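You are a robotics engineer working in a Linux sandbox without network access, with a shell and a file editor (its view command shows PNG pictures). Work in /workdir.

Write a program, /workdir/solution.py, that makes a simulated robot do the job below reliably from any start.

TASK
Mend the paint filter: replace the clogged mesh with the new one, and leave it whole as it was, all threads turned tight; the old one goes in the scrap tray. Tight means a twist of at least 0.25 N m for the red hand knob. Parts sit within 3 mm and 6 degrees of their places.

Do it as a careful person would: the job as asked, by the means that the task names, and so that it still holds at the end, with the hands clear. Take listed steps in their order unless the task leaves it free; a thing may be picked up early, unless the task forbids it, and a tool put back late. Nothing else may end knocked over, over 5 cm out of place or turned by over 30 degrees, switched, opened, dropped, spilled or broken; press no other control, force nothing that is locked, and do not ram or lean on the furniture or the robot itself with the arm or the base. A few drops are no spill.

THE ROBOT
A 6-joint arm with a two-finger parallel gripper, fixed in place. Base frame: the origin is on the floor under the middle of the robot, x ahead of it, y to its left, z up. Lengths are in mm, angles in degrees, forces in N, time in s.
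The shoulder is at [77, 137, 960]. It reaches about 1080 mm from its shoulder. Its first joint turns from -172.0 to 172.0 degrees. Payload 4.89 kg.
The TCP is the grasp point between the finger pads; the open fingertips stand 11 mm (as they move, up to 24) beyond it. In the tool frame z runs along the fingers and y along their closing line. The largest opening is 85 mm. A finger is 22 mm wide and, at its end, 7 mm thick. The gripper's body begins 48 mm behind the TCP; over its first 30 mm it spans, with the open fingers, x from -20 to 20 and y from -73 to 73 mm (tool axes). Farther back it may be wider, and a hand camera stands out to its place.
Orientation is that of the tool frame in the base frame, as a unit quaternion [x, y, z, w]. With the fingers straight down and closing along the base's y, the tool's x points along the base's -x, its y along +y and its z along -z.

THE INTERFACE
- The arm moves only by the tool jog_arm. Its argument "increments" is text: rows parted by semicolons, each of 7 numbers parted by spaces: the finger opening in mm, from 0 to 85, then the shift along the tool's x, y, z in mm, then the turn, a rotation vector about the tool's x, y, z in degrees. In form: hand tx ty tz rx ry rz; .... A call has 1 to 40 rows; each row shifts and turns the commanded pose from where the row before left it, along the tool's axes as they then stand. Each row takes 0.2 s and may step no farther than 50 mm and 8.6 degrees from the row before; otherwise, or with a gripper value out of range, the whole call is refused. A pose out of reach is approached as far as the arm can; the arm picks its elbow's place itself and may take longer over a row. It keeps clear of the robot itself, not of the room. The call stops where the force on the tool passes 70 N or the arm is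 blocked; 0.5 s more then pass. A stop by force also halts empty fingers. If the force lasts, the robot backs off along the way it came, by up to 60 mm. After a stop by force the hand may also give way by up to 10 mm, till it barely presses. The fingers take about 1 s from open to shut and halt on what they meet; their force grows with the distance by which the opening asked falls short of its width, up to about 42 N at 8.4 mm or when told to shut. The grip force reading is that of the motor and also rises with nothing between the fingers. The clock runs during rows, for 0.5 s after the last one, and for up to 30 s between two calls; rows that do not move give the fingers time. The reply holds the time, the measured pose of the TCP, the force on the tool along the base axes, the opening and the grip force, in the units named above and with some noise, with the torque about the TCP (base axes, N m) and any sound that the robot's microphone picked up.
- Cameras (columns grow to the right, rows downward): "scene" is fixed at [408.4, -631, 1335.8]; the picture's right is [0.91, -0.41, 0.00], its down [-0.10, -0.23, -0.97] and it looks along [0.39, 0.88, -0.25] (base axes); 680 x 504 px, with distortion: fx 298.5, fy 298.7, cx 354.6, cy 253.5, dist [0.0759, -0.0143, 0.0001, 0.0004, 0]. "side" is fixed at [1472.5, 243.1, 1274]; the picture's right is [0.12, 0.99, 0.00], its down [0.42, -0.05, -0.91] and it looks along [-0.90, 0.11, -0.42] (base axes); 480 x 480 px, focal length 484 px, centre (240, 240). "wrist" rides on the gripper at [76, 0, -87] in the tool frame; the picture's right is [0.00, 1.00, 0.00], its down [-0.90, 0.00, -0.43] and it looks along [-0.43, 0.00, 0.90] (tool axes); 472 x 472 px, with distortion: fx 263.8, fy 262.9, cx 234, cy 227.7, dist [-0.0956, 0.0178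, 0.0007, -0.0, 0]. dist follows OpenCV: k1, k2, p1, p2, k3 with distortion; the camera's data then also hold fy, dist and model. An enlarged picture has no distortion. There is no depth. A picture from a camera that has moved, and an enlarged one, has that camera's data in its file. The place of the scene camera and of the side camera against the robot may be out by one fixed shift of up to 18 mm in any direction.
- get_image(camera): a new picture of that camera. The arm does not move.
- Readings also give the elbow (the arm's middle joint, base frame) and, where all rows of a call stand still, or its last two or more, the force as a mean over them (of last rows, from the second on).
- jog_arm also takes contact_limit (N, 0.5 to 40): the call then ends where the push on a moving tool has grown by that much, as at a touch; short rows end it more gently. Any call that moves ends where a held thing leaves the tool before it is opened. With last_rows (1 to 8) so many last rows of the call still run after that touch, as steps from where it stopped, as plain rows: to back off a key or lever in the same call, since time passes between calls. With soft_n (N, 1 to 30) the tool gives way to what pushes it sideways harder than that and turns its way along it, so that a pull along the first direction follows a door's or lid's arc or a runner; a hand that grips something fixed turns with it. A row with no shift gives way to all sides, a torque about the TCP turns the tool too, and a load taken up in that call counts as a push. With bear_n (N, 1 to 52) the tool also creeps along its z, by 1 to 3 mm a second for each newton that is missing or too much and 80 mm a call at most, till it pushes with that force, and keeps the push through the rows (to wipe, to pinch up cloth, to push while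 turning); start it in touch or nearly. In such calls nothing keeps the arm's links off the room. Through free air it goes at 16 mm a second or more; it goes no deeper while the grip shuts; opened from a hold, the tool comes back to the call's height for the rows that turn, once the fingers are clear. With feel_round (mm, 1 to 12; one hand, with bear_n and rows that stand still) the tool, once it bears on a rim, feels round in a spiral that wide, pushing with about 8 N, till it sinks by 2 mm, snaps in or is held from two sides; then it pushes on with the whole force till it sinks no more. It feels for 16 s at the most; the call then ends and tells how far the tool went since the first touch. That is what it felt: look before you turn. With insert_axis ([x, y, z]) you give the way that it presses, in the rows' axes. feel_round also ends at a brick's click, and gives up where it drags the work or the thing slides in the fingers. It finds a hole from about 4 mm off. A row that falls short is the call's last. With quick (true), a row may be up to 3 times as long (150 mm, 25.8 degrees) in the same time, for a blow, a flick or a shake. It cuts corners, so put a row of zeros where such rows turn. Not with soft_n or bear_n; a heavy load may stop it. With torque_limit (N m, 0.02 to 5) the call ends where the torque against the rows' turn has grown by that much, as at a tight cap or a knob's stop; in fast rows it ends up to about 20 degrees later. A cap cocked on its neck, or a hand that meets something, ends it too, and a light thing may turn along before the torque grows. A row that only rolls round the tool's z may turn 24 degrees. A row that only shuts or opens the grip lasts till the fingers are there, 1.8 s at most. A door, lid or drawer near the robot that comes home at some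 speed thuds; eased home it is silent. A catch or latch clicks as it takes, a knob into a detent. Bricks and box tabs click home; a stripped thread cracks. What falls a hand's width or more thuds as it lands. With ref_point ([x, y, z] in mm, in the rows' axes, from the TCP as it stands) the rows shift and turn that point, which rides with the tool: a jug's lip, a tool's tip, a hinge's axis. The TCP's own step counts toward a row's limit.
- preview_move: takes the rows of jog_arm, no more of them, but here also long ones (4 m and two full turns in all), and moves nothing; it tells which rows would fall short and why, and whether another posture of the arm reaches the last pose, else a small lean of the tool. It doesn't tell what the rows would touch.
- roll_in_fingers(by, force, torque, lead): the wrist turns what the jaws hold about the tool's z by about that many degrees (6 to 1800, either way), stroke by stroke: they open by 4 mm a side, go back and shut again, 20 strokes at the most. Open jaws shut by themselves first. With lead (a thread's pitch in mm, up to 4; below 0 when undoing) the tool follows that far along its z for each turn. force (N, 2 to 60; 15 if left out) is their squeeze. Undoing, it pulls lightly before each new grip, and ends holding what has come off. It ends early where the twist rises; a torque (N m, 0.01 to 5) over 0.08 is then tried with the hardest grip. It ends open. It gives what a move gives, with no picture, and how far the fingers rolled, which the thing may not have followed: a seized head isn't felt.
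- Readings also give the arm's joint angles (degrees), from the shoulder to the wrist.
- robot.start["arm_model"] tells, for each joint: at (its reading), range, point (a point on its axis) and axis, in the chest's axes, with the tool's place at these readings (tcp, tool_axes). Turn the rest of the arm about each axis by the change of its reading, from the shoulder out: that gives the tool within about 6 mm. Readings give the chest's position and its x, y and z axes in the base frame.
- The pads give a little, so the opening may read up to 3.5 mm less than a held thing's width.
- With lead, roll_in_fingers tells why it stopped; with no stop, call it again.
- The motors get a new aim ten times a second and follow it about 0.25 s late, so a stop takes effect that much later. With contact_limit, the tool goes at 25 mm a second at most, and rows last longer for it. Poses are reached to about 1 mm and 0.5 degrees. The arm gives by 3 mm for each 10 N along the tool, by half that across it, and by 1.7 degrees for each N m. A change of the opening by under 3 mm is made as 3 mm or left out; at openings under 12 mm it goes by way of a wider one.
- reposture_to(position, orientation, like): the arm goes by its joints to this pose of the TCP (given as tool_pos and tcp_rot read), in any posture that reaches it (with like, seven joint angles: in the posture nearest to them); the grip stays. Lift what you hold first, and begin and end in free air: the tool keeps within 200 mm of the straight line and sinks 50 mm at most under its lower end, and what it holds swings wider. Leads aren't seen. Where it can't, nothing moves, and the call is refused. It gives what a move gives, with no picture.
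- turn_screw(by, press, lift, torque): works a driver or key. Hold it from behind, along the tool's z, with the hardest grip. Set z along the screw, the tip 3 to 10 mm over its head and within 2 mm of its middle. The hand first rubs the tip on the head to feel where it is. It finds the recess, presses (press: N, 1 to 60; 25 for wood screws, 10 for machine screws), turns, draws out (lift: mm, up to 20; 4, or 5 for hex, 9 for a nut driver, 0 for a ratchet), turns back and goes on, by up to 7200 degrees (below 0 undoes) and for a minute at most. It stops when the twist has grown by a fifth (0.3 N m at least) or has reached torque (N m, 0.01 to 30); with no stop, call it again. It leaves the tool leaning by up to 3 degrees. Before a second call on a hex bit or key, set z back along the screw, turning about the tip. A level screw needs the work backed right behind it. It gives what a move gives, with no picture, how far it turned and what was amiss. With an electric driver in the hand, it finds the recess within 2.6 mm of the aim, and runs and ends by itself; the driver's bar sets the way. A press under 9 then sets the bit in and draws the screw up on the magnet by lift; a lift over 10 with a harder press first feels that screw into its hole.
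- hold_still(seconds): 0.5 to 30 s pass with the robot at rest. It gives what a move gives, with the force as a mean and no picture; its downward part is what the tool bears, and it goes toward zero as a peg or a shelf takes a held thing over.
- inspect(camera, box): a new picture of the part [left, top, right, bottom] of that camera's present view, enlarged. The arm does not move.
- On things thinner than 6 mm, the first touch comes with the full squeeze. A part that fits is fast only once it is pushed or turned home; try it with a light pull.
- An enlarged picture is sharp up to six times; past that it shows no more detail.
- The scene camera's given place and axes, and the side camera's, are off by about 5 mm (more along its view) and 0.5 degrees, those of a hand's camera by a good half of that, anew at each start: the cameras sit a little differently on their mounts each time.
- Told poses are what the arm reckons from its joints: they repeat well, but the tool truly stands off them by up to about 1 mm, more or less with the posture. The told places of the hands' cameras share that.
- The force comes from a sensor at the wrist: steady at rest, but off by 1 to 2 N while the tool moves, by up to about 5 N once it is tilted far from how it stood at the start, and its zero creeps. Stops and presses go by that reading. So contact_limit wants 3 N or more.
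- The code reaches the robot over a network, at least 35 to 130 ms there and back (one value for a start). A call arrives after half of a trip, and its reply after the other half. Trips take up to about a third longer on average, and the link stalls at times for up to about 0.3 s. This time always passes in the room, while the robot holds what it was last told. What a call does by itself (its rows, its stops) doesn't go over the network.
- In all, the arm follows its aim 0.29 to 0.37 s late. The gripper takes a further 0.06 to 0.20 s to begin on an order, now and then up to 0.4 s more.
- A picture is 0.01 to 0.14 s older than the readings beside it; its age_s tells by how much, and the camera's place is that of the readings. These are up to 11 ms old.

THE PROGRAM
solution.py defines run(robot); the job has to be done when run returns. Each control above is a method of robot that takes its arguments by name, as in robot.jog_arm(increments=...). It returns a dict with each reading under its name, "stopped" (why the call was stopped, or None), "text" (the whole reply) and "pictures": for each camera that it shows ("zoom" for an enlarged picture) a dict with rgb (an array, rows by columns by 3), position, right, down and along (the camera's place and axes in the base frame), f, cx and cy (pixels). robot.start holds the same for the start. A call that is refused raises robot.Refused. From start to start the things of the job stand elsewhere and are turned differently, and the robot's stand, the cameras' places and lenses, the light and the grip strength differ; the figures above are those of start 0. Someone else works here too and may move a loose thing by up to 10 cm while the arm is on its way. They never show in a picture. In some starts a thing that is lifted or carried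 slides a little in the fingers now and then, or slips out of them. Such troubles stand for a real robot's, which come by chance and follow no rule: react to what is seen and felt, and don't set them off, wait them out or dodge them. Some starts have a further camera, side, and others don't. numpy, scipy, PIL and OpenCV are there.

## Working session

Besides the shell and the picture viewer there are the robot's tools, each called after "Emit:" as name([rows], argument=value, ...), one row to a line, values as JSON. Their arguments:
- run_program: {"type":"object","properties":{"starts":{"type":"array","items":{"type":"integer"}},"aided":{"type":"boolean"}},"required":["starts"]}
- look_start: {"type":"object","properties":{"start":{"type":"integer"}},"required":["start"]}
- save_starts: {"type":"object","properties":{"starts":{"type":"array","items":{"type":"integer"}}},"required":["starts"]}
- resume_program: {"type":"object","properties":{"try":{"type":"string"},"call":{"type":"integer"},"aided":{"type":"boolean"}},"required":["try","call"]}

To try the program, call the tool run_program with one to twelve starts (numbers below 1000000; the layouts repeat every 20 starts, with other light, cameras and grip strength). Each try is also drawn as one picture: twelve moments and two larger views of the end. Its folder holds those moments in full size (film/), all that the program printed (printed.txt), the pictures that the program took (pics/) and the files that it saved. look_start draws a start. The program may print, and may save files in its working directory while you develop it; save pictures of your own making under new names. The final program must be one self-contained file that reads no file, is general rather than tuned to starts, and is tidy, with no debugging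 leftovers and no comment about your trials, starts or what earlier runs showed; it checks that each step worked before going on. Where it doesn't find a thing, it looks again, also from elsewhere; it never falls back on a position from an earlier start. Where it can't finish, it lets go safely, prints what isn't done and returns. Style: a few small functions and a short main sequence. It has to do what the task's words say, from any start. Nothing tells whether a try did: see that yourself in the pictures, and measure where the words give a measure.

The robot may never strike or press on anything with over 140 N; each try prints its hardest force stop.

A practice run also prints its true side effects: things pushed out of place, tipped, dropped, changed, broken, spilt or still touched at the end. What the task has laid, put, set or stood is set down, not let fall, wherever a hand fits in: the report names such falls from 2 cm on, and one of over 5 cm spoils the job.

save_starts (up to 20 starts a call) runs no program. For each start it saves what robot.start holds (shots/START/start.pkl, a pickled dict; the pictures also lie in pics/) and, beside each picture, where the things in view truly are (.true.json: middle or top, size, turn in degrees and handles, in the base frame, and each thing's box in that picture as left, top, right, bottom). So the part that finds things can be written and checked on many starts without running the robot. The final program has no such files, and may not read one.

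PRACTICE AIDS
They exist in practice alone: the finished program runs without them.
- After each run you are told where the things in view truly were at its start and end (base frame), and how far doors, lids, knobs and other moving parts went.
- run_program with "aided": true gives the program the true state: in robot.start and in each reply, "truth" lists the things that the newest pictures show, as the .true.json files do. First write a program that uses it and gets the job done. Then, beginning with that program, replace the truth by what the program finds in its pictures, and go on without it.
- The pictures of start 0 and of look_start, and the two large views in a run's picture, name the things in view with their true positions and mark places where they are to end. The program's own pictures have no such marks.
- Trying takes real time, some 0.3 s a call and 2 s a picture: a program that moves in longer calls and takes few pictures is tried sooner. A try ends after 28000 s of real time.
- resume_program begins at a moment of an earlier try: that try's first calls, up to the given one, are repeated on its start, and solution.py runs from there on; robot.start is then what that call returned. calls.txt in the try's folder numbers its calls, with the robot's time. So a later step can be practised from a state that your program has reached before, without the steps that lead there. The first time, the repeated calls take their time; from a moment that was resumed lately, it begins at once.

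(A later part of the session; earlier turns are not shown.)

```bash
cd /workdir && cat build.sh && wc -l src/*.py && sed -n 1,420p src/core.py
```

```text
#!/bin/bash
cd /workdir; if [ "$1" = final ]; then cp src/core.py solution.py; else cat src/core.py src/debug.py > solution.py; fi
python3 -c "import ast;ast.parse(open('solution.py').read())"
  1197 src/core.py
   996 src/core_016.py
  1161 src/core_022.py
    67 src/debug.py
    18 src/exp_drop.py
    25 src/exp_slip.py
   161 src/v1.py
  3625 total
"""Mend the paint filter: take its stack apart, swap the mesh and build it up again.

Lengths are in mm and angles in degrees. A pose is a 4 x 4 matrix in the base frame. The pose
of a part lies in the middle of its top face, with z up along its bore.
"""
from contextlib import suppress
from dataclasses import dataclass, replace
from itertools import takewhile
from operator import itemgetter
from typing import Callable

import cv2
import numpy as np
from numpy.linalg import inv, norm
from scipy.ndimage import binary_erosion, binary_opening, distance_transform_edt, maximum_filter
from scipy.optimize import least_squares
from scipy.spatial.transform import Rotation


# ---------------------------------------------------------------- the things of the job

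@dataclass(frozen=True, eq=False)
class Part:
    name: str
    radius: float
    height: float
    colour: Callable = None            # test on its top's tint, less the table's
    face: tuple = ()                   # radius and depth of each circle seen from above
    bands: tuple = ()                  # depth of each circle round its side
    half: tuple = ()                   # half its length and breadth, if it is a rectangle
    period: float = 0                  # turn after which it looks the same; 0 if it is round
    width: float = 0                   # between the pads
    pinch: float = 0                   # depth under its top at which the pads take it
    seat: float = 0                    # height of its top over the table, on the rod
    topples: tuple = (90,)             # tilts at which it may come to rest after a fall

    @property
    def opening(self):
        return 2 * self.radius + 12


KNOB = Part('red knob', 20.5, 24, lambda red, yellow, light: red > .25,
            face=((4.3, 0),), period=60, width=36, pinch=9, seat=142, topples=(90, 48))
COLLAR = Part('brass collar', 13.5, 12, lambda red, yellow, light: abs(red) < .2 and yellow > -.14,
              face=((13.5, 0), (6, 0), (4.5, 1.5)), bands=(12,), width=27, pinch=3, seat=118)
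HOUSING = Part('housing', 24, 74, lambda red, yellow, light: -.25 < red < 0 and yellow < 0,
               face=((23.8, 0), (4.5, 0)), bands=(74,), width=48, pinch=19, seat=106)
RING = Part('pressure ring', 14, 16, lambda red, yellow, light: -.25 < red < -.05 and light > 0,
            face=((14, 0), (6.5, 0), (4.5, 2)), bands=(16,), width=28, pinch=7, seat=98)
NEW_MESH = Part('new mesh', 15, 50, lambda red, yellow, light: yellow < -.23,
                face=((15, 1), (14, 0), (7.5, 0), (4.5, 3)), bands=(9, 49), width=30, pinch=8, seat=82)
OLD_MESH = replace(NEW_MESH, name='clogged mesh')
TRAY = Part('scrap tray', 83, 30, lambda red, yellow, light: red > -.08 and light < -.2,
            half=(63.5, 53.5), period=180, width=170)
PLATE = Part('base plate', 86, 6, half=(75, 42), period=180)

BASE_BLOCKS = ((32, 29), 32), ((63, 10), 30)    # on the plate: half sizes and height
ROD_TIP, TRAY_FLOOR, KNOB_HEAD = 135, 4, 15
THREAD_PITCH, THREAD_TRAVEL = 1.25, 7.3
TIGHT = .5                             # N m, with a good margin over what the job asks
FINGERTIP, PINCH_POINT = 24, 17.5      # along the tool's z
UPPER_ARM, FOREARM = 425, 390
FULL_REACH, FULL_ROLL, FULL_LEAN = 800, 170, 28
ASLANT = 50                            # pitch of the hold that rights a fallen part
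TRIES = 8
UP = np.array([0., 0., 1.])
first = itemgetter(0)


class Mishap(Exception):
    """A move went wrong; looking again and trying anew may mend it."""


class Impasse(Exception):
    """The job cannot go on."""


# ---------------------------------------------------------------- geometry

def frame(position=(0, 0, 0), turn=(0, 0, 0)):
    pose = np.eye(4)
    pose[:3, :3] = Rotation.from_rotvec(np.radians(turn)).as_matrix()
    pose[:3, 3] = position
    return pose


def turn_of(pose):
    return np.degrees(Rotation.from_matrix(pose[:3, :3]).as_rotvec())


def bearing_of(vector):
    return np.degrees(np.arctan2(vector[1], vector[0]))


def yaw_of(pose):
    return bearing_of(pose[:, 0])


def tilt_of(pose):
    return np.degrees(np.arccos(np.clip(pose[2, 2], -1, 1)))


def apply(pose, points):
    return points @ pose[:3, :3].T + pose[:3, 3]


def nudged(pose, shift=(0, 0, 0), turn=(0, 0, 0)):
    """The pose shifted, and turned about its own origin, along the base's axes."""
    moved = frame(turn=turn) @ pose
    moved[:3, 3] = pose[:3, 3] + shift
    return moved


def apart(a, b):
    """Level distance between two poses."""
    return norm(a[:2, 3] - b[:2, 3])


def unit(angle):
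    angle = np.radians(angle)
    return np.stack([np.cos(angle), np.sin(angle), 0 * angle], -1)


def grid(*axes):
    return np.stack(np.meshgrid(*axes, indexing='ij'), -1).astype(float)


def pointing_down(position, yaw):
    """Tool pose with the fingers down and the camera looking towards that yaw."""
    return frame(position, yaw * UP) @ frame(turn=(0, 180, 0))


def hand_points(opening):
    """Points that fill the fingers, their links, the gripper's body and the camera."""
    boxes = [(-11, 11, opening / 2 + 8, 12, FINGERTIP), (-11, 11, opening / 2 + 13, -15, 0),
             (-20, 20, opening / 2 + 33, -45, -15), (-20, 20, 72, -95, -45),
             (-38, 38, 38, -190, -95), (-54, 98, 16, -118, -82)]

    def span(low, high):
        return np.linspace(low, high, int((high - low) / 12) + 2)
    return np.concatenate([grid(span(x0, x1), span(-y, y), span(z0, z1)).reshape(-1, 3)
                           for x0, x1, y, z0, z1 in boxes])


# ---------------------------------------------------------------- the parts' edges

def circle(radius, depth=0, count=64):
    angles = np.arange(count) * 360 / count
    return radius * unit(angles) - depth * UP, unit(angles + 90)


def knob_rim():
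    """A round body with six bevelled lobes."""
    body, lobe = (np.linspace(-a, a, 8) for a in (14, 65))
    edges = []
    for yaw in range(0, 360, 60):
        edges.append((17 * unit(yaw + 30 + body), unit(yaw + 120 + body)))
        edges.append((16.5 * unit(yaw) + 4 * unit(yaw + lobe) - UP, unit(yaw + 90 + lobe)))
    return edges


def box_rim(half):
    edges = []
    for side in range(4):
        out, along = unit(90 * side), unit(90 * side + 90)
        spread = np.linspace(-1, 1, 24)[:, None] * (half[1 - side % 2] - 10)
        edges.append((half[side % 2] * out + spread * along, np.tile(along, (24, 1))))
    return edges


def side_band(part, depth, eye):
    """The arc of a circle round the part's side that faces the eye, all in the part's frame."""
    points, tangents = circle(part.radius, depth)
    facing = ((eye - points) * np.cross(tangents, UP)).sum(1) > .08 * norm(eye)
    return points[facing], tangents[facing]


def outline(part, eye=None):
    """Points and tangents of the top face's edges, and of the side's as far as the eye sees."""
    edges = [circle(radius, depth, 64 if radius > 10 else 32) for radius, depth in part.face]
    edges += knob_rim() if part is KNOB else box_rim(part.half) if part.half else []
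    if eye is not None:
        edges += [side_band(part, depth, eye) for depth in part.bands]
    return [np.concatenate(column) for column in zip(*edges)]


# ---------------------------------------------------------------- pictures

class View:
    """A picture of the wrist camera; mount is the camera's offset from its told place."""

    def __init__(self, picture, mount):
        self.rgb = cv2.GaussianBlur(np.asarray(picture['rgb'], np.float32), (0, 0), 1)
        self.told = frame(picture['position'])
        self.told[:3, :3] = np.transpose([picture[axis] for axis in ('right', 'down', 'along')])
        self.pose = self.told @ frame(mount[:3], mount[3:])
        self.eye = self.pose[:3, 3]
        self.focal = np.array([picture['f'], picture.get('fy') or picture['f']])
        self.centre = np.array([picture['cx'], picture['cy']])
        self.dist = np.zeros(2) if picture.get('dist') is None else picture['dist']

    def project(self, points):
        local = (points - self.eye) @ self.pose[:3, :3]
        flat = np.clip(local[..., :2] / np.maximum(local[..., 2:], 1), -2, 2)
        r2 = (flat ** 2).sum(-1, keepdims=True)
        return flat * (1 + self.dist[0] * r2 + self.dist[1] * r2 ** 2) * self.focal + self.centre

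    def ray(self, pixel):
        """The ray through a pixel, of unit depth."""
        flat = (pixel - self.centre) / self.focal
        return self.pose[:3, :3] @ np.r_[flat / (1 + self.dist[0] * flat @ flat), 1]

    def colours(self, points):
        return sample(self.rgb, self.project(points))


def sample(image, pixels):
    values = cv2.remap(image, np.float32(pixels).reshape(-1, pixels.shape[-2], 2), None,
                       cv2.INTER_LINEAR, borderMode=cv2.BORDER_REPLICATE)
    return values.reshape(pixels.shape[:-1] + image.shape[2:])


def tint(rgb):
    """Redness, yellowness and lightness, as logarithms."""
    red, green, blue = np.moveaxis(np.log(rgb + 4), -1, 0)
    return np.stack([red - green, green - blue, (red + green + blue) / 3], -1)


def has_colour(view, part, pose, wood):
    top = circle(min(.75 * part.radius, .4 * part.radius + 7))[0]
    return part.colour(*tint(np.median(view.colours(apply(pose, top)), 0)) - wood)


def bare_wood(view, wood):
    """Mask of the large patches that have the table's tint."""
    alike = (abs(tint(view.rgb) - wood) < (.075, .1, .45)).all(-1)
    alike = cv2.morphologyEx(np.uint8(alike), cv2.MORPH_OPEN, np.ones((5, 5)))
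    _, labels, stats, _ = cv2.connectedComponentsWithStats(alike)
    mask = np.float32(alike & (stats[labels, cv2.CC_STAT_AREA] > 1500))
    mask[[0, -1]] = mask[:, [0, -1]] = 0
    return mask


def red_blobs(view):
    """Poses that a knob would have to make the round red patches of a picture, largest first."""
    tints = tint(view.rgb)
    red = np.uint8(KNOB.colour(*np.moveaxis(tints - np.median(tints, (0, 1)), -1, 0)))
    _, _, stats, centres = cv2.connectedComponentsWithStats(red)
    return [frame(view.eye + view.ray(centre) * view.focal[0] * 19 / np.sqrt(area / np.pi))
            for (_, _, w, h, area), centre in sorted(zip(stats[1:], centres[1:]),
                                                     key=lambda blob: -blob[0][4])
            if area > 120 and area > .4 * max(w, h) ** 2]


def grain(view, plane, count, step):
    """Which way and how clearly the picture's edges run, on a square of cells in a plane."""
    across = np.arange(-count, count + 1) * step
    image = view.colours(apply(plane, grid(across, across, [0])[:, :, 0]))
    gx, gy = (cv2.Sobel(image, -1, *order, scale=1 / 8) for order in ((0, 1), (1, 0)))
    xx, yy, xy = (gx * gx).sum(2), (gy * gy).sum(2), (gx * gy).sum(2)
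    tensor = cv2.GaussianBlur(np.dstack([xx - yy, 2 * xy, xx + yy]), (0, 0), .8)
    around = cv2.GaussianBlur(xx + yy, (0, 0), 3)[..., None]
    return tensor[..., :2] / (tensor[..., 2:] + around + 3)


def likeness(field, part, yaw, step):
    """For each cell, how well the grain runs along the edges of a top face centred there."""
    points, tangents = outline(part)
    level = points[:, 2] >= -1
    points, tangents = (apply(frame(turn=yaw * UP), a[level]) for a in (points, tangents))
    size = int(part.radius / step) + 1
    kernel = np.zeros((2 * size + 1, 2 * size + 1, 2), np.float32)
    tx, ty, _ = tangents.T
    np.add.at(kernel, tuple(np.rint(points[:, :2] / step).astype(int).T + size),
              np.c_[ty * ty - tx * tx, -2 * tx * ty] / len(points))
    return sum(cv2.filter2D(field[..., k], -1, kernel[..., k], borderType=cv2.BORDER_CONSTANT)
               for k in range(2))


def best_places(views, part, plane, reach, step, most=1):
    """Scores and poses of the best matches of the part's top face in a plane."""
    rim, count = int(part.radius / step) + 1, int(reach / step)
    field = np.mean([grain(view, plane, count + rim, step) for view in views], 0)
    yaws = np.arange(-part.period / 2, part.period / 2, 150 / part.radius) if part.period else [0]
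    scores = np.array([likeness(field, part, yaw, step)[rim:-rim, rim:-rim] for yaw in yaws])
    places = []
    for _ in range(most):
        k, i, j = np.unravel_index(scores.argmax(), scores.shape)
        offset = frame(((i - count) * step, (j - count) * step, 0), yaws[k] * UP)
        places.append((scores[k, i, j], plane @ offset))
        scores[:, max(i - rim, 0):i + rim, max(j - rim, 0):j + rim] = -1
    return places


def nearest_edges(view, points, tangents, reach):
    """Where the picture has an edge across each point, within so many pixels."""
    at = view.project(points)
    along = view.project(points + .1 * tangents) - at
    along /= norm(along, axis=1, keepdims=True) + 1e-9
    across = along[:, ::-1] * (1, -1)
    steps = np.arange(-reach - 2, reach + 3)
    lines = at[:, None] + steps[:, None] * across[:, None]
    profile = np.mean([sample(view.rgb, lines + k * along[:, None]) for k in (-2, 0, 2)], 0)
    slope = norm(profile[:, 2:] - profile[:, :-2], axis=2)
    before, peak, after = slope[:, :-2], slope[:, 1:-1], slope[:, 2:]
    merit = (peak >= before) * (peak > after) * (peak > 3) * np.sqrt(peak)
    best = np.arange(len(at)), (merit * np.exp(-(steps[2:-2] / reach) ** 2)).argmax(1)
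    bend = np.minimum(before + after - 2 * peak, -1e-6)
    shift = steps[2:-2][best[1]] + ((before - after) / (2 * bend))[best]
    return at + shift[:, None] * across, across, merit[best] > 0


def refine(view, part, pose):
    """Draw the part's outline onto the picture's edges; gives how well it meets them, and where."""
    slack = np.array([10, 10, 10, 5, 5, 10 if part.period else .01])
    for reach in (10, 7, 5, 4, 4):
        points, tangents = outline(part, apply(inv(pose), view.eye))
        off_pads = abs(points @ pose[:3, :3].T @ view.pose[:3, 0]) < part.width / 2 - .8
        points, tangents = points[off_pads], tangents[off_pads] @ pose[:3, :3].T
        edges, across, found = nearest_edges(view, apply(pose, points), tangents, reach)

        def changed(change):
            return pose @ frame(*np.split(change * slack, 2))

        def gaps(change):
            seen = view.project(apply(changed(change), points))
            return np.where(found, ((seen - edges) * across).sum(1), 99)
        change = least_squares(lambda c: np.r_[gaps(c), 2 * c], np.zeros(6), loss='cauchy',
                               f_scale=reach / 5, max_nfev=12).x
        share, pose = np.mean(np.exp(-(gaps(change) / 1.2) ** 2)), changed(change)
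    return share, pose


def best_fit(view, part, guesses, depth, reach):
    """Of the poses near some guesses, the one that suits a picture best: share, score and pose."""
    places = []
    for guess in guesses:
        sight = guess[:3, 3] - view.eye
        count = int(np.ceil(depth / (.025 * norm(sight))))
        for k in range(-count, count + 1):
            plane = nudged(guess, .025 * k * sight)
            places += best_places([view], part, plane, reach, part.radius * reach / 400)
    places.sort(key=first, reverse=True)
    share, pose = max((refine(view, part, rough) for _, rough in places[:3]), key=first)
    return share, places[0][0], pose


def measure(view, part, guess, depth=10):
    """The part's pose near a guess, or None if the picture does not show it there."""
    share, score, pose = best_fit(view, part, [guess], depth, 10)
    return pose if share > (.5 if score > .22 else .75) else None


class Camera:
    def __init__(self, arm):
        self.arm, self.mount = arm, np.zeros(6)
        self.lens = self.wide()
        self.lens_at = arm.pose

    def wide(self):
        return View(self.arm.robot.get_image(camera='wrist')['pictures']['wrist'], self.mount)

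    def zoom(self, part, pose):
        """An enlarged picture of the place where the part is expected."""
        middle = apply(self.lens_at @ inv(self.arm.pose) @ pose, -part.height / 2 * UP)
        span = np.hypot(part.radius, part.height / 2) + 14
        size = np.array(self.lens.rgb.shape[1::-1])
        half = np.clip(self.lens.focal * span / norm(middle - self.lens.eye), 30, size / 2)
        centre = np.clip(self.lens.project(middle), half, size - half)
        box = [int(edge) for edge in np.r_[centre - half, centre + half]]
        return View(self.arm.robot.inspect(camera='wrist', box=box)['pictures']['zoom'], self.mount)

    def examine(self, part, guess, depth=10):
        return measure(self.zoom(part, guess), part, guess, depth)

    def calibrate(self, sightings, height):
        """Find the mount from sightings of one point of known height; gives that point."""
        def misfit(x):
            seen = [apply(view.told @ frame(x[2:5], x[5:]) @ inv(view.pose), point)
                    for view, point in sightings]
            return np.r_[np.ravel(seen - np.r_[x[:2], height]) / .25, x[2:5] / 4, x[5:] / .3]
        solved = least_squares(misfit, np.r_[sightings[0][1][:2], np.zeros(6)]).x
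        self.mount = solved[2:]
        return np.r_[solved[:2], height]


# ---------------------------------------------------------------- the arm

class Arm:
    """Moves the tool by poses. The aim is the commanded pose that the rows build on."""

    def __init__(self, robot):
        self.robot, self.opening = robot, 85
        self.shoulder = np.add(robot.start['chest position'], (60, 0, 0))
        self.read(robot.start)
        self.aim = self.pose

    def read(self, reply):
        self.pose = frame(reply['tool_pos'])
        self.pose[:3, :3] = Rotation.from_quat(reply['tcp_rot']).as_matrix()
        self.twist = reply['wrist_torque'][2]
        self.width, self.stopped = reply['gripper_width'], reply['stopped']

    def heading(self, point):
        """Yaw of the arm's plane when its wrist is over a point."""
        x, y, _ = point - self.shoulder
        return np.degrees(np.arctan2(y, x) - np.arcsin(133 / max(np.hypot(x, y), 133)))

    def wrist(self, pose):
        """Centres of the three wrist joints, from the tool inwards."""
        last = apply(pose, -242 * UP)
        across = unit(self.heading(last) + 90)
        out = np.cross(pose[:3, 2], across)
        middle = last - 100 * out / norm(out)
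        return np.array([last, middle, middle - 133 * across])

    def underside(self, pose):
        """Points round the undersides of the wrist joints and of the forearm's lower half."""
        wrist = self.wrist(pose)
        back = self.shoulder - wrist[2]
```

```bash
cd /workdir && sed -n 420,820p src/core.py
```

```text
        back = self.shoulder - wrist[2]
        span = norm(back)
        rise = np.arccos(min(1, (FOREARM ** 2 + span ** 2 - UPPER_ARM ** 2) / (2 * FOREARM * span)))
        forearm = apply(frame(turn=np.degrees(rise) * unit(bearing_of(back) - 90)), back / span)
        centres = np.r_[wrist, wrist[2] + np.outer((70, 140, 210), forearm)]
        return (centres[:, None] + np.r_[circle(45, 30, 6)[0], [-55 * UP]]).reshape(-1, 3)

    def roll(self, pose):
        """Angle of the last joint."""
        x, y, _ = apply(inv(pose), self.wrist(pose)[1])
        return np.degrees(np.arctan2(-y, x))

    def within_reach(self, pose):
        return norm(self.wrist(pose)[2] - self.shoulder) < FULL_REACH

    def leaned(self, pose, angle, pivot=None):
        """The pose with the fingers leaning away from the robot, turned about the TCP or a pivot."""
        pivot = pose[:3, 3] if pivot is None else pivot
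        return frame(pivot, angle * unit(self.heading(pose[:3, 3]) - 90)) @ frame(-pivot) @ pose

    def rolled(self, pose, roll):
        return pose @ frame(turn=(roll - self.roll(pose)) * UP)

    def eased(self, pose, pivot=None):
        """The pose leaned, drawn in and rolled just enough for the arm to reach it."""
        for _ in range(200):
            outward = unit(self.heading(pose[:3, 3]))
            if self.within_reach(pose):
                break
            if pose[:3, 2] @ outward < np.sin(np.radians(FULL_LEAN)):
                pose = self.leaned(pose, 3, pivot)
            else:
                pose = nudged(pose, -5 * outward)
        return self.rolled(pose, np.clip(self.roll(pose), -FULL_ROLL, FULL_ROLL))

    def path(self, start, end, step=40):
        """Poses on a straight line, rolling the way that the last joint allows."""
        rolls = self.roll(start), self.roll(end)
        swing = np.degrees(np.cross(start[:3, 2], end[:3, 2]))
        sweep = abs(self.heading(end[:3, 3]) - self.heading(start[:3, 3]))
        shift = end[:3, 3] - start[:3, 3]
        count = int(max(norm(shift) / step, (abs(np.diff(rolls)[0]) + 2 * norm(swing) + sweep) / 7))
        poses = []
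        for share in np.arange(1, count + 1) / (count + 1):
            pose = nudged(start, share * shift)
            axis = (1 - share) * start[:3, 2] + share * end[:3, 2]
            pose[:3, 2] = axis / norm(axis)
            side = np.cross(axis, np.cross(swing if norm(swing) > 1 else start[:3, 0], axis))
            pose[:3, 0] = side / norm(side)
            pose[:3, 1] = np.cross(pose[:3, 2], pose[:3, 0])
            poses.append(self.rolled(pose, np.interp(share, (0, 1), rolls)))
        return poses + [end] * 3

    def follow(self, poses, **limits):
        """Jog through poses; tells whether the arm got through without a stop."""
        for done in range(0, len(poses), 40):
            rows = []
            for pose in poses[done:done + 40]:
                step, self.aim = inv(self.aim) @ pose, pose
                rows.append(' '.join(f'{v:.3f}' for v in (self.opening, *step[:3, 3],
                                                          *turn_of(step))))
            self.read(self.robot.jog_arm(increments='; '.join(rows), **limits))
            lag = inv(self.aim) @ self.pose
            lost = self.stopped or 'bear_n' in limits or norm(np.r_[lag[:3, 3], turn_of(lag)]) > 4
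            trust = 1 if lost else .2 if len(poses) > 1 and not self.holds() else 0
            self.aim = self.aim @ frame(trust * lag[:3, 3], trust * turn_of(lag))
            if lost and (self.stopped or done + 40 < len(poses)):
                return False
        return True

    def move(self, goal, step=40, **limits):
        return self.follow(self.path(self.aim, goal, step), **limits)

    def rise(self, height, step=40, **limits):
        return self.move(nudged(self.aim, height * UP), step, **limits)

    def spin(self, angle, step=23, lead=0, **limits):
        """Roll about the tool's z, following a thread of that lead."""
        angles = np.linspace(0, angle, int(abs(angle) / step) + 2)[1:]
        poses = [self.aim @ frame(lead * a / 360 * UP, a * UP) for a in angles]
        return self.follow(poses + poses[-1:] * 2, **limits)

    def set_fingers(self, opening):
        self.opening = opening
        self.follow([self.aim])

    def holds(self):
        return self.width > self.opening + 4


# ---------------------------------------------------------------- the bench

class Bench:
    """The free space over the table, and where the parts stand."""
    CELL = 5

    def __init__(self, knob):
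        self.table = knob[2, 3] - KNOB.seat
        self.rod = nudged(knob, -KNOB.seat * UP)
        self.poses = {part: self.seat(part) for part in (KNOB, COLLAR, HOUSING, RING, OLD_MESH)}
        across = np.arange(-420, 421, self.CELL)
        self.cells = grid(across, across, np.arange(3, 250, self.CELL)) + self.rod[:3, 3]
        self.solid = self.cells[..., 2] < self.table + 200
        self.inland = np.full(self.cells.shape[:2], np.inf)    # distance from the table's edge
        self.wood = self.plate = None

    def seat(self, part):
        return nudged(self.rod, part.seat * UP)

    def on_rod(self, part):
        return apart(self.poses[part], self.rod) < .45 * part.radius

    def has_toppled(self, part):
        return tilt_of(self.poses[part]) > 25

    def is_upturned(self, part):
        """A knob on its head shows the same rim as one that stands, but lower."""
        return (part is KNOB and not self.has_toppled(part)
                and self.poses[part][2, 3] < self.table + KNOB.height - 1.5)

    def stands(self, part):
        return not (self.has_toppled(part) or self.is_upturned(part))

    def learn(self, views):
        """Take the table's tint, and the way the filter's base is turned, from pictures."""
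        around = apply(self.rod, np.array([circle(r)[0] for r in range(90, 160, 10)]))
        self.wood = np.median([tint(view.colours(around)) for view in views], (0, 1, 2))
        self.plate = best_places(views, PLATE, nudged(self.rod, PLATE.height * UP), 2, 2)[0][1]
        self.solid[self.near(self.rod, PLATE.radius), 7:] = False
        self.solid[self.inside(self.plate, np.add(PLATE.half, 8))] = False

    def find_edge(self, views):
        """Nothing stands past the edge that faces the robot: a line where the wood's tint ends."""
        strip, lines = grid(np.arange(100, 400, 5), np.arange(-240, 241, 20), [0])[:, :, 0], []
        for yaw in range(0, 360, 2):
            points = apply(frame(self.rod[:3, 3], yaw * UP), strip)
            yellow = np.mean([tint(view.colours(points))[..., 1] for view in views], 0)
            steps = np.percentile(yellow[:-3] - yellow[3:], 20, axis=1)
            offset = points[steps.argmax() + 1, 0] @ unit(yaw)
            lines.append((steps.max() * (offset < 0), yaw, offset))
        step, yaw, offset = max(lines)
        if step > .035:
            self.inland = offset - self.cells[:, :, 0] @ unit(yaw)
            self.solid[self.inland < 10] = False

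    def carve(self, views):
        """Space is free wherever a picture sees bare table through it."""
        if self.wood is None:
            self.learn(views)
            self.find_edge(views)
        self.solid &= self.hidden(self.cells, views)

    def hidden(self, points, views):
        return np.all([sample(bare_wood(view, self.wood), view.project(points)) < .9
                       for view in views], 0)

    def new_lumps(self, part, views, centre):
        """Where something of the part's size hides the table unaccountably, nearest first."""
        fresh = binary_erosion(self.heights(None) == self.table) & self.near(centre, 260)
        fresh = binary_opening(fresh & self.hidden(self.cells[:, :, 2], views), np.ones((2, 2)))
        count, labels = cv2.connectedComponents(np.uint8(fresh))
        size = 2 * part.radius * part.height / self.CELL ** 2
        lumps = (self.cells[labels == k, 0] for k in range(1, count))
        return sorted((lump.mean(0) for lump in lumps if .3 * size < len(lump) < 4 * size),
                      key=lambda spot: apart(frame(spot), centre))

    def near(self, pose, radius):
        return norm(self.cells[:, :, 0, :2] - pose[:2, 3], axis=2) < radius

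    def inside(self, pose, half):
        return (abs(apply(inv(pose), self.cells[:, :, 0])[..., :2]) < half).all(2)

    def footprint(self, part, margin):
        if part.half:
            return self.inside(self.poses[part], np.add(part.half, margin))
        return self.near(self.poses[part], part.radius + margin)

    def note(self, part, pose):
        """From now on the part counts by its own shape, not as an unknown lump."""
        if part is TRAY:
            pose = frame(np.r_[pose[:2, 3], self.table + TRAY.height], yaw_of(pose) * UP)
        self.poses[part] = pose
        if not self.on_rod(part):
            self.solid[self.footprint(part, 8)] = False

    def heights(self, without, rod=True):
        heights = np.where(self.solid, self.cells[..., 2], self.table).max(2)
        shapes = [(self.footprint(part, 2), pose[2, 3]) for part, pose in self.poses.items()
                  if part not in (without, TRAY) and (rod or not self.on_rod(part))]
        shapes += [(self.near(self.rod, 6), self.table + ROD_TIP)] * rod
        shapes += [(self.inland < 10, self.table + 1)]
        if self.plate is not None:
            shapes += [(self.inside(self.plate, half), self.table + top)
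                       for half, top in ((PLATE.half, PLATE.height), *BASE_BLOCKS)]
        if TRAY in self.poses:
            inner = self.footprint(TRAY, -8)
            shapes += [(self.footprint(TRAY, 2) & ~inner, self.table + TRAY.height),
                       (inner, self.table + TRAY_FLOOR)]
        for footprint, top in shapes:
            heights[footprint] = np.maximum(heights[footprint], top)
        return heights

    def clearance(self, without, rod=True):
        """A function that tells how far points are from all that stands on the table."""
        free = self.cells[..., 2] > self.heights(without, rod)[..., None]
        distance = distance_transform_edt(free) * self.CELL

        def lookup(points):
            index = np.rint((points - self.cells[0, 0, 0]) / self.CELL).astype(int)
            return distance[tuple(np.clip(index, 0, np.array(distance.shape) - 1).T)]
        return lookup

    def free_spots(self, part):
        """Poses for the part on roomy places close to the filter, each with its merit."""
        room = distance_transform_edt(self.heights(part) == self.table) * self.CELL
        room = np.minimum(room, self.inland / 2) * self.near(self.rod, 200)
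        spots, room = self.cells[::3, ::3, 0].reshape(-1, 3), room[::3, ::3].ravel()
        merit = np.minimum(room, 65) - .1 * norm(spots - self.rod[:3, 3], axis=1)
        return [(frame(np.r_[spots[k, :2], self.table + part.height], yaw * UP), merit[k])
                for k in np.argsort(-merit)[:40] if room[k] > part.radius + 10
                for yaw in range(0, 360, 30)]


# ---------------------------------------------------------------- the work

class Job:
    def __init__(self, robot):
        self.arm = Arm(robot)
        self.camera = Camera(self.arm)
        self.bench = None
        self.held = self.in_hand = None    # the part in the fingers, and its pose in the tool frame
        self.balked = []                   # grasps that the hand did not get to
        self.twist_held = 0                # what the knob has stood

    # -------- finding things

    def hover(self, point, height, turn=0):
        """Hold the hand over a point, with no regard to what stands on the table."""
        pose = pointing_down(point + height * UP, self.arm.heading(point) + turn)
        self.check(self.arm.move(self.arm.eased(pose, point)))

    def find_knob(self):
        """Scan the table from high up until a red patch looks like the knob from two places."""
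        arm, camera = self.arm, self.camera
        level = arm.shoulder[2] + 220
        arm.move(arm.eased(nudged(arm.aim, (level - arm.aim[2, 3]) * UP)))
        for bearing, radius in grid((30, 55, 5, -20, 80), (680, 520)).reshape(-1, 2):
            self.hover(arm.shoulder + radius * unit(bearing), level - arm.shoulder[2], 15)
            fits = (camera.examine(KNOB, blob, depth=100) for blob in red_blobs(camera.wide())[:4])
            knob = next((fit for fit in fits if fit is not None and fit[2, 2] > .98), None)
            if knob is not None and arm.within_reach(pointing_down(knob[:3, 3], 0)):
                self.hover(knob[:3, 3], level - knob[2, 3])
                knob = camera.examine(KNOB, knob, depth=20)
                if knob is not None:
                    return knob
        raise Impasse('the filter is not in sight')

    def feel_height(self, top):
        """Touch a top face with shut fingers; gives its height."""
        arm = self.arm
        arm.set_fingers(0)
        arm.move(nudged(arm.aim, top + (FINGERTIP + 12) * UP - arm.aim[:3, 3]), 4, contact_limit=4)
        if not arm.stopped and arm.rise(-24, .7, contact_limit=3):
            raise Impasse('the knob is not felt where it is seen')
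        height = arm.pose[2, 3] - FINGERTIP
        arm.rise(60)
        arm.set_fingers(85)
        return height

    def place_filter(self):
        """Look at the knob from several sides and touch it: that places filter and camera."""
        knob, sightings = self.find_knob(), []
        for turn, height in ((0, 170), (0, 110), (-130, 110), (-130, 55), (130, 55), (0, 55)):
            self.hover(knob[:3, 3], height, turn)
            view = self.camera.zoom(KNOB, knob)
            seen = measure(view, KNOB, knob, depth=20)
            if seen is not None:
                knob = seen
                sightings.append((view, seen[:3, 3]))
        if len(sightings) < 5:
            raise Impasse('the knob cannot be made out from nearby')
        height = self.feel_height(np.mean([point for _, point in sightings[-3:]], 0))
        self.bench = Bench(frame(self.camera.calibrate(sightings, height), yaw_of(knob) * UP))

    def all_round(self, point):
        """Eight yaws for the hand over a point, in an order that the wrist can follow."""
        sense = -1 if self.arm.roll(self.arm.aim) < 0 else 1
        return self.arm.heading(point) + sense * np.linspace(-157, 157, 8)

    def survey(self, centre):
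        """Picture the table from all round a place, and map its free space."""
        above, views = np.r_[centre[:2], self.bench.table + 360], []
        for k, yaw in enumerate(self.all_round(above)):
            self.fly(self.arm.eased(pointing_down(above - (150, 30)[k % 2] * unit(yaw), yaw)))
            views.append(self.camera.wide())
        self.bench.carve(views)
        return views

    def stoop(self, point, yaw):
        """Bring the camera down to look at a point from the side."""
        self.approach(self.arm.eased(pointing_down(point + 65 * UP - 90 * unit(yaw), yaw), point))

    def look_at(self, part, guess):
        """Examine a place where the part's top face would be; tells whether it is there."""
        arm, point = self.arm, guess[:3, 3]
        if tilt_of(guess) > 25:
            self.stoop(point, bearing_of(-guess[:, 2]))
        else:
            yaw = yaw_of(arm.aim) + 180
            spot = point + (30 + 2 * part.radius) * UP + (part.radius - 14) * unit(yaw)
            self.fly(arm.eased(pointing_down(spot, yaw), point))
        pose = self.camera.examine(part, guess)
        if pose is not None:
            self.bench.note(part, pose)
        return pose is not None

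    def look_round(self, part, spot):
        """Seek, from all sides, the top face of a part that may be lying at a spot."""
        middle, fits = np.r_[spot[:2], self.bench.table + part.radius], []
        top = frame(part.height / 2 * UP)
        for yaw in self.all_round(middle):
            self.stoop(middle, yaw)
            view = self.camera.zoom(part, frame(middle) @ top)
            guesses = [frame(middle, tilt * unit(bearing_of(view.eye - middle) + turn)) @ top
                       for tilt in part.topples for turn in range(70, 111, 10)]
            fits.append(best_fit(view, part, guesses, 12, 16))
        share, _, pose = max(fits, key=first)
        return share > .5 and self.look_at(part, pose)

    def pick_out(self, part, views):
        """Try the likeliest places that a survey shows for a part standing on the table."""
        bench = self.bench
        plane = nudged(bench.rod, part.height * UP)
        others = [pose for other, pose in bench.poses.items()
                  if other not in (part, TRAY) and not bench.on_rod(other)]
        guesses = [guess for score, guess in
                   best_places(views, part, plane, 380, max(1, part.radius / 35), most=12)
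                   if score > .1 and all(apart(guess, pose) > 15 for pose in others)
                   and sum(has_colour(view, part, guess, bench.wood) for view in views) >= 3]
        return any(self.look_at(part, guess) for guess in guesses[:3])

    def spot_paint(self, views):
        """Tells whether the clogged mesh lies in the tray, where its paint shows bright."""
        bench = self.bench
        cells = bench.cells[bench.footprint(TRAY, -5), 4]
        red, _, light = np.median([tint(view.colours(cells)) - bench.wood for view in views], 0).T
        paint = cells[(red > .1) & (light > -.3)]
        if len(paint) > 12:
            bench.note(OLD_MESH, frame(paint.mean(0), (0, 90, 0)) @ frame(OLD_MESH.height / 2 * UP))
        return len(paint) > 12

    def look_on_rod(self, part):
        """Tells whether the part is on its seat or, like a bell, hangs on the rod's tip."""
        bench = self.bench
        for height in [part.seat] + [ROD_TIP + 3] * (part is HOUSING):
            if self.look_at(part, nudged(bench.rod, height * UP)) and bench.on_rod(part):
                return True
        bench.poses.pop(part, None)
        return False

    def search(self, part):
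        """Look for a part on the rod, round where it last was, and then farther afield."""
        bench = self.bench
        last = bench.poses.pop(part, bench.rod)
        if part.seat and self.look_on_rod(part):
            return
        for centre in [last] + [nudged(bench.rod, 200 * unit(yaw)) for yaw in (0, 120, 240)]:
            views = self.survey(centre[:3, 3])
            if self.pick_out(part, views) or part is OLD_MESH and self.spot_paint(views):
                return
            spots = bench.new_lumps(part, views, centre)[:3] + [last[:3, 3]] * (centre is last)
            if part.seat and any(self.look_round(part, spot) for spot in spots):
                return
        raise Impasse(f'the {part.name} is not to be found on the table')

    def locate(self, part):
        if not (part in self.bench.poses and self.look_at(part, self.bench.poses[part])):
            self.search(part)

    def prepare(self):
        self.place_filter()
        views = self.survey(self.bench.rod[:3, 3])
        for part in (TRAY, NEW_MESH):
            if not self.pick_out(part, views):
                self.search(part)

    # -------- moving about

    def room_test(self):
        """A function that tells whether the arm, with what it holds, has room at a tool pose."""
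        arm, clearance = self.arm, self.bench.clearance(self.held)
        shape = hand_points(max(arm.opening, arm.width))
        if self.held:
            shape = np.r_[shape, apply(self.in_hand, circle(self.held.radius, self.held.height)[0])]
        return lambda tool: clearance(np.r_[apply(tool, shape), arm.underside(tool)]).min() >= 20

    def check(self, went_through=True):
        if self.held and not self.arm.holds():
            raise Mishap(f'the {self.held.name} slipped out of the fingers')
        if not went_through:
            raise Mishap(f'the arm did not get through ({self.arm.stopped or "it fell short"})')
```

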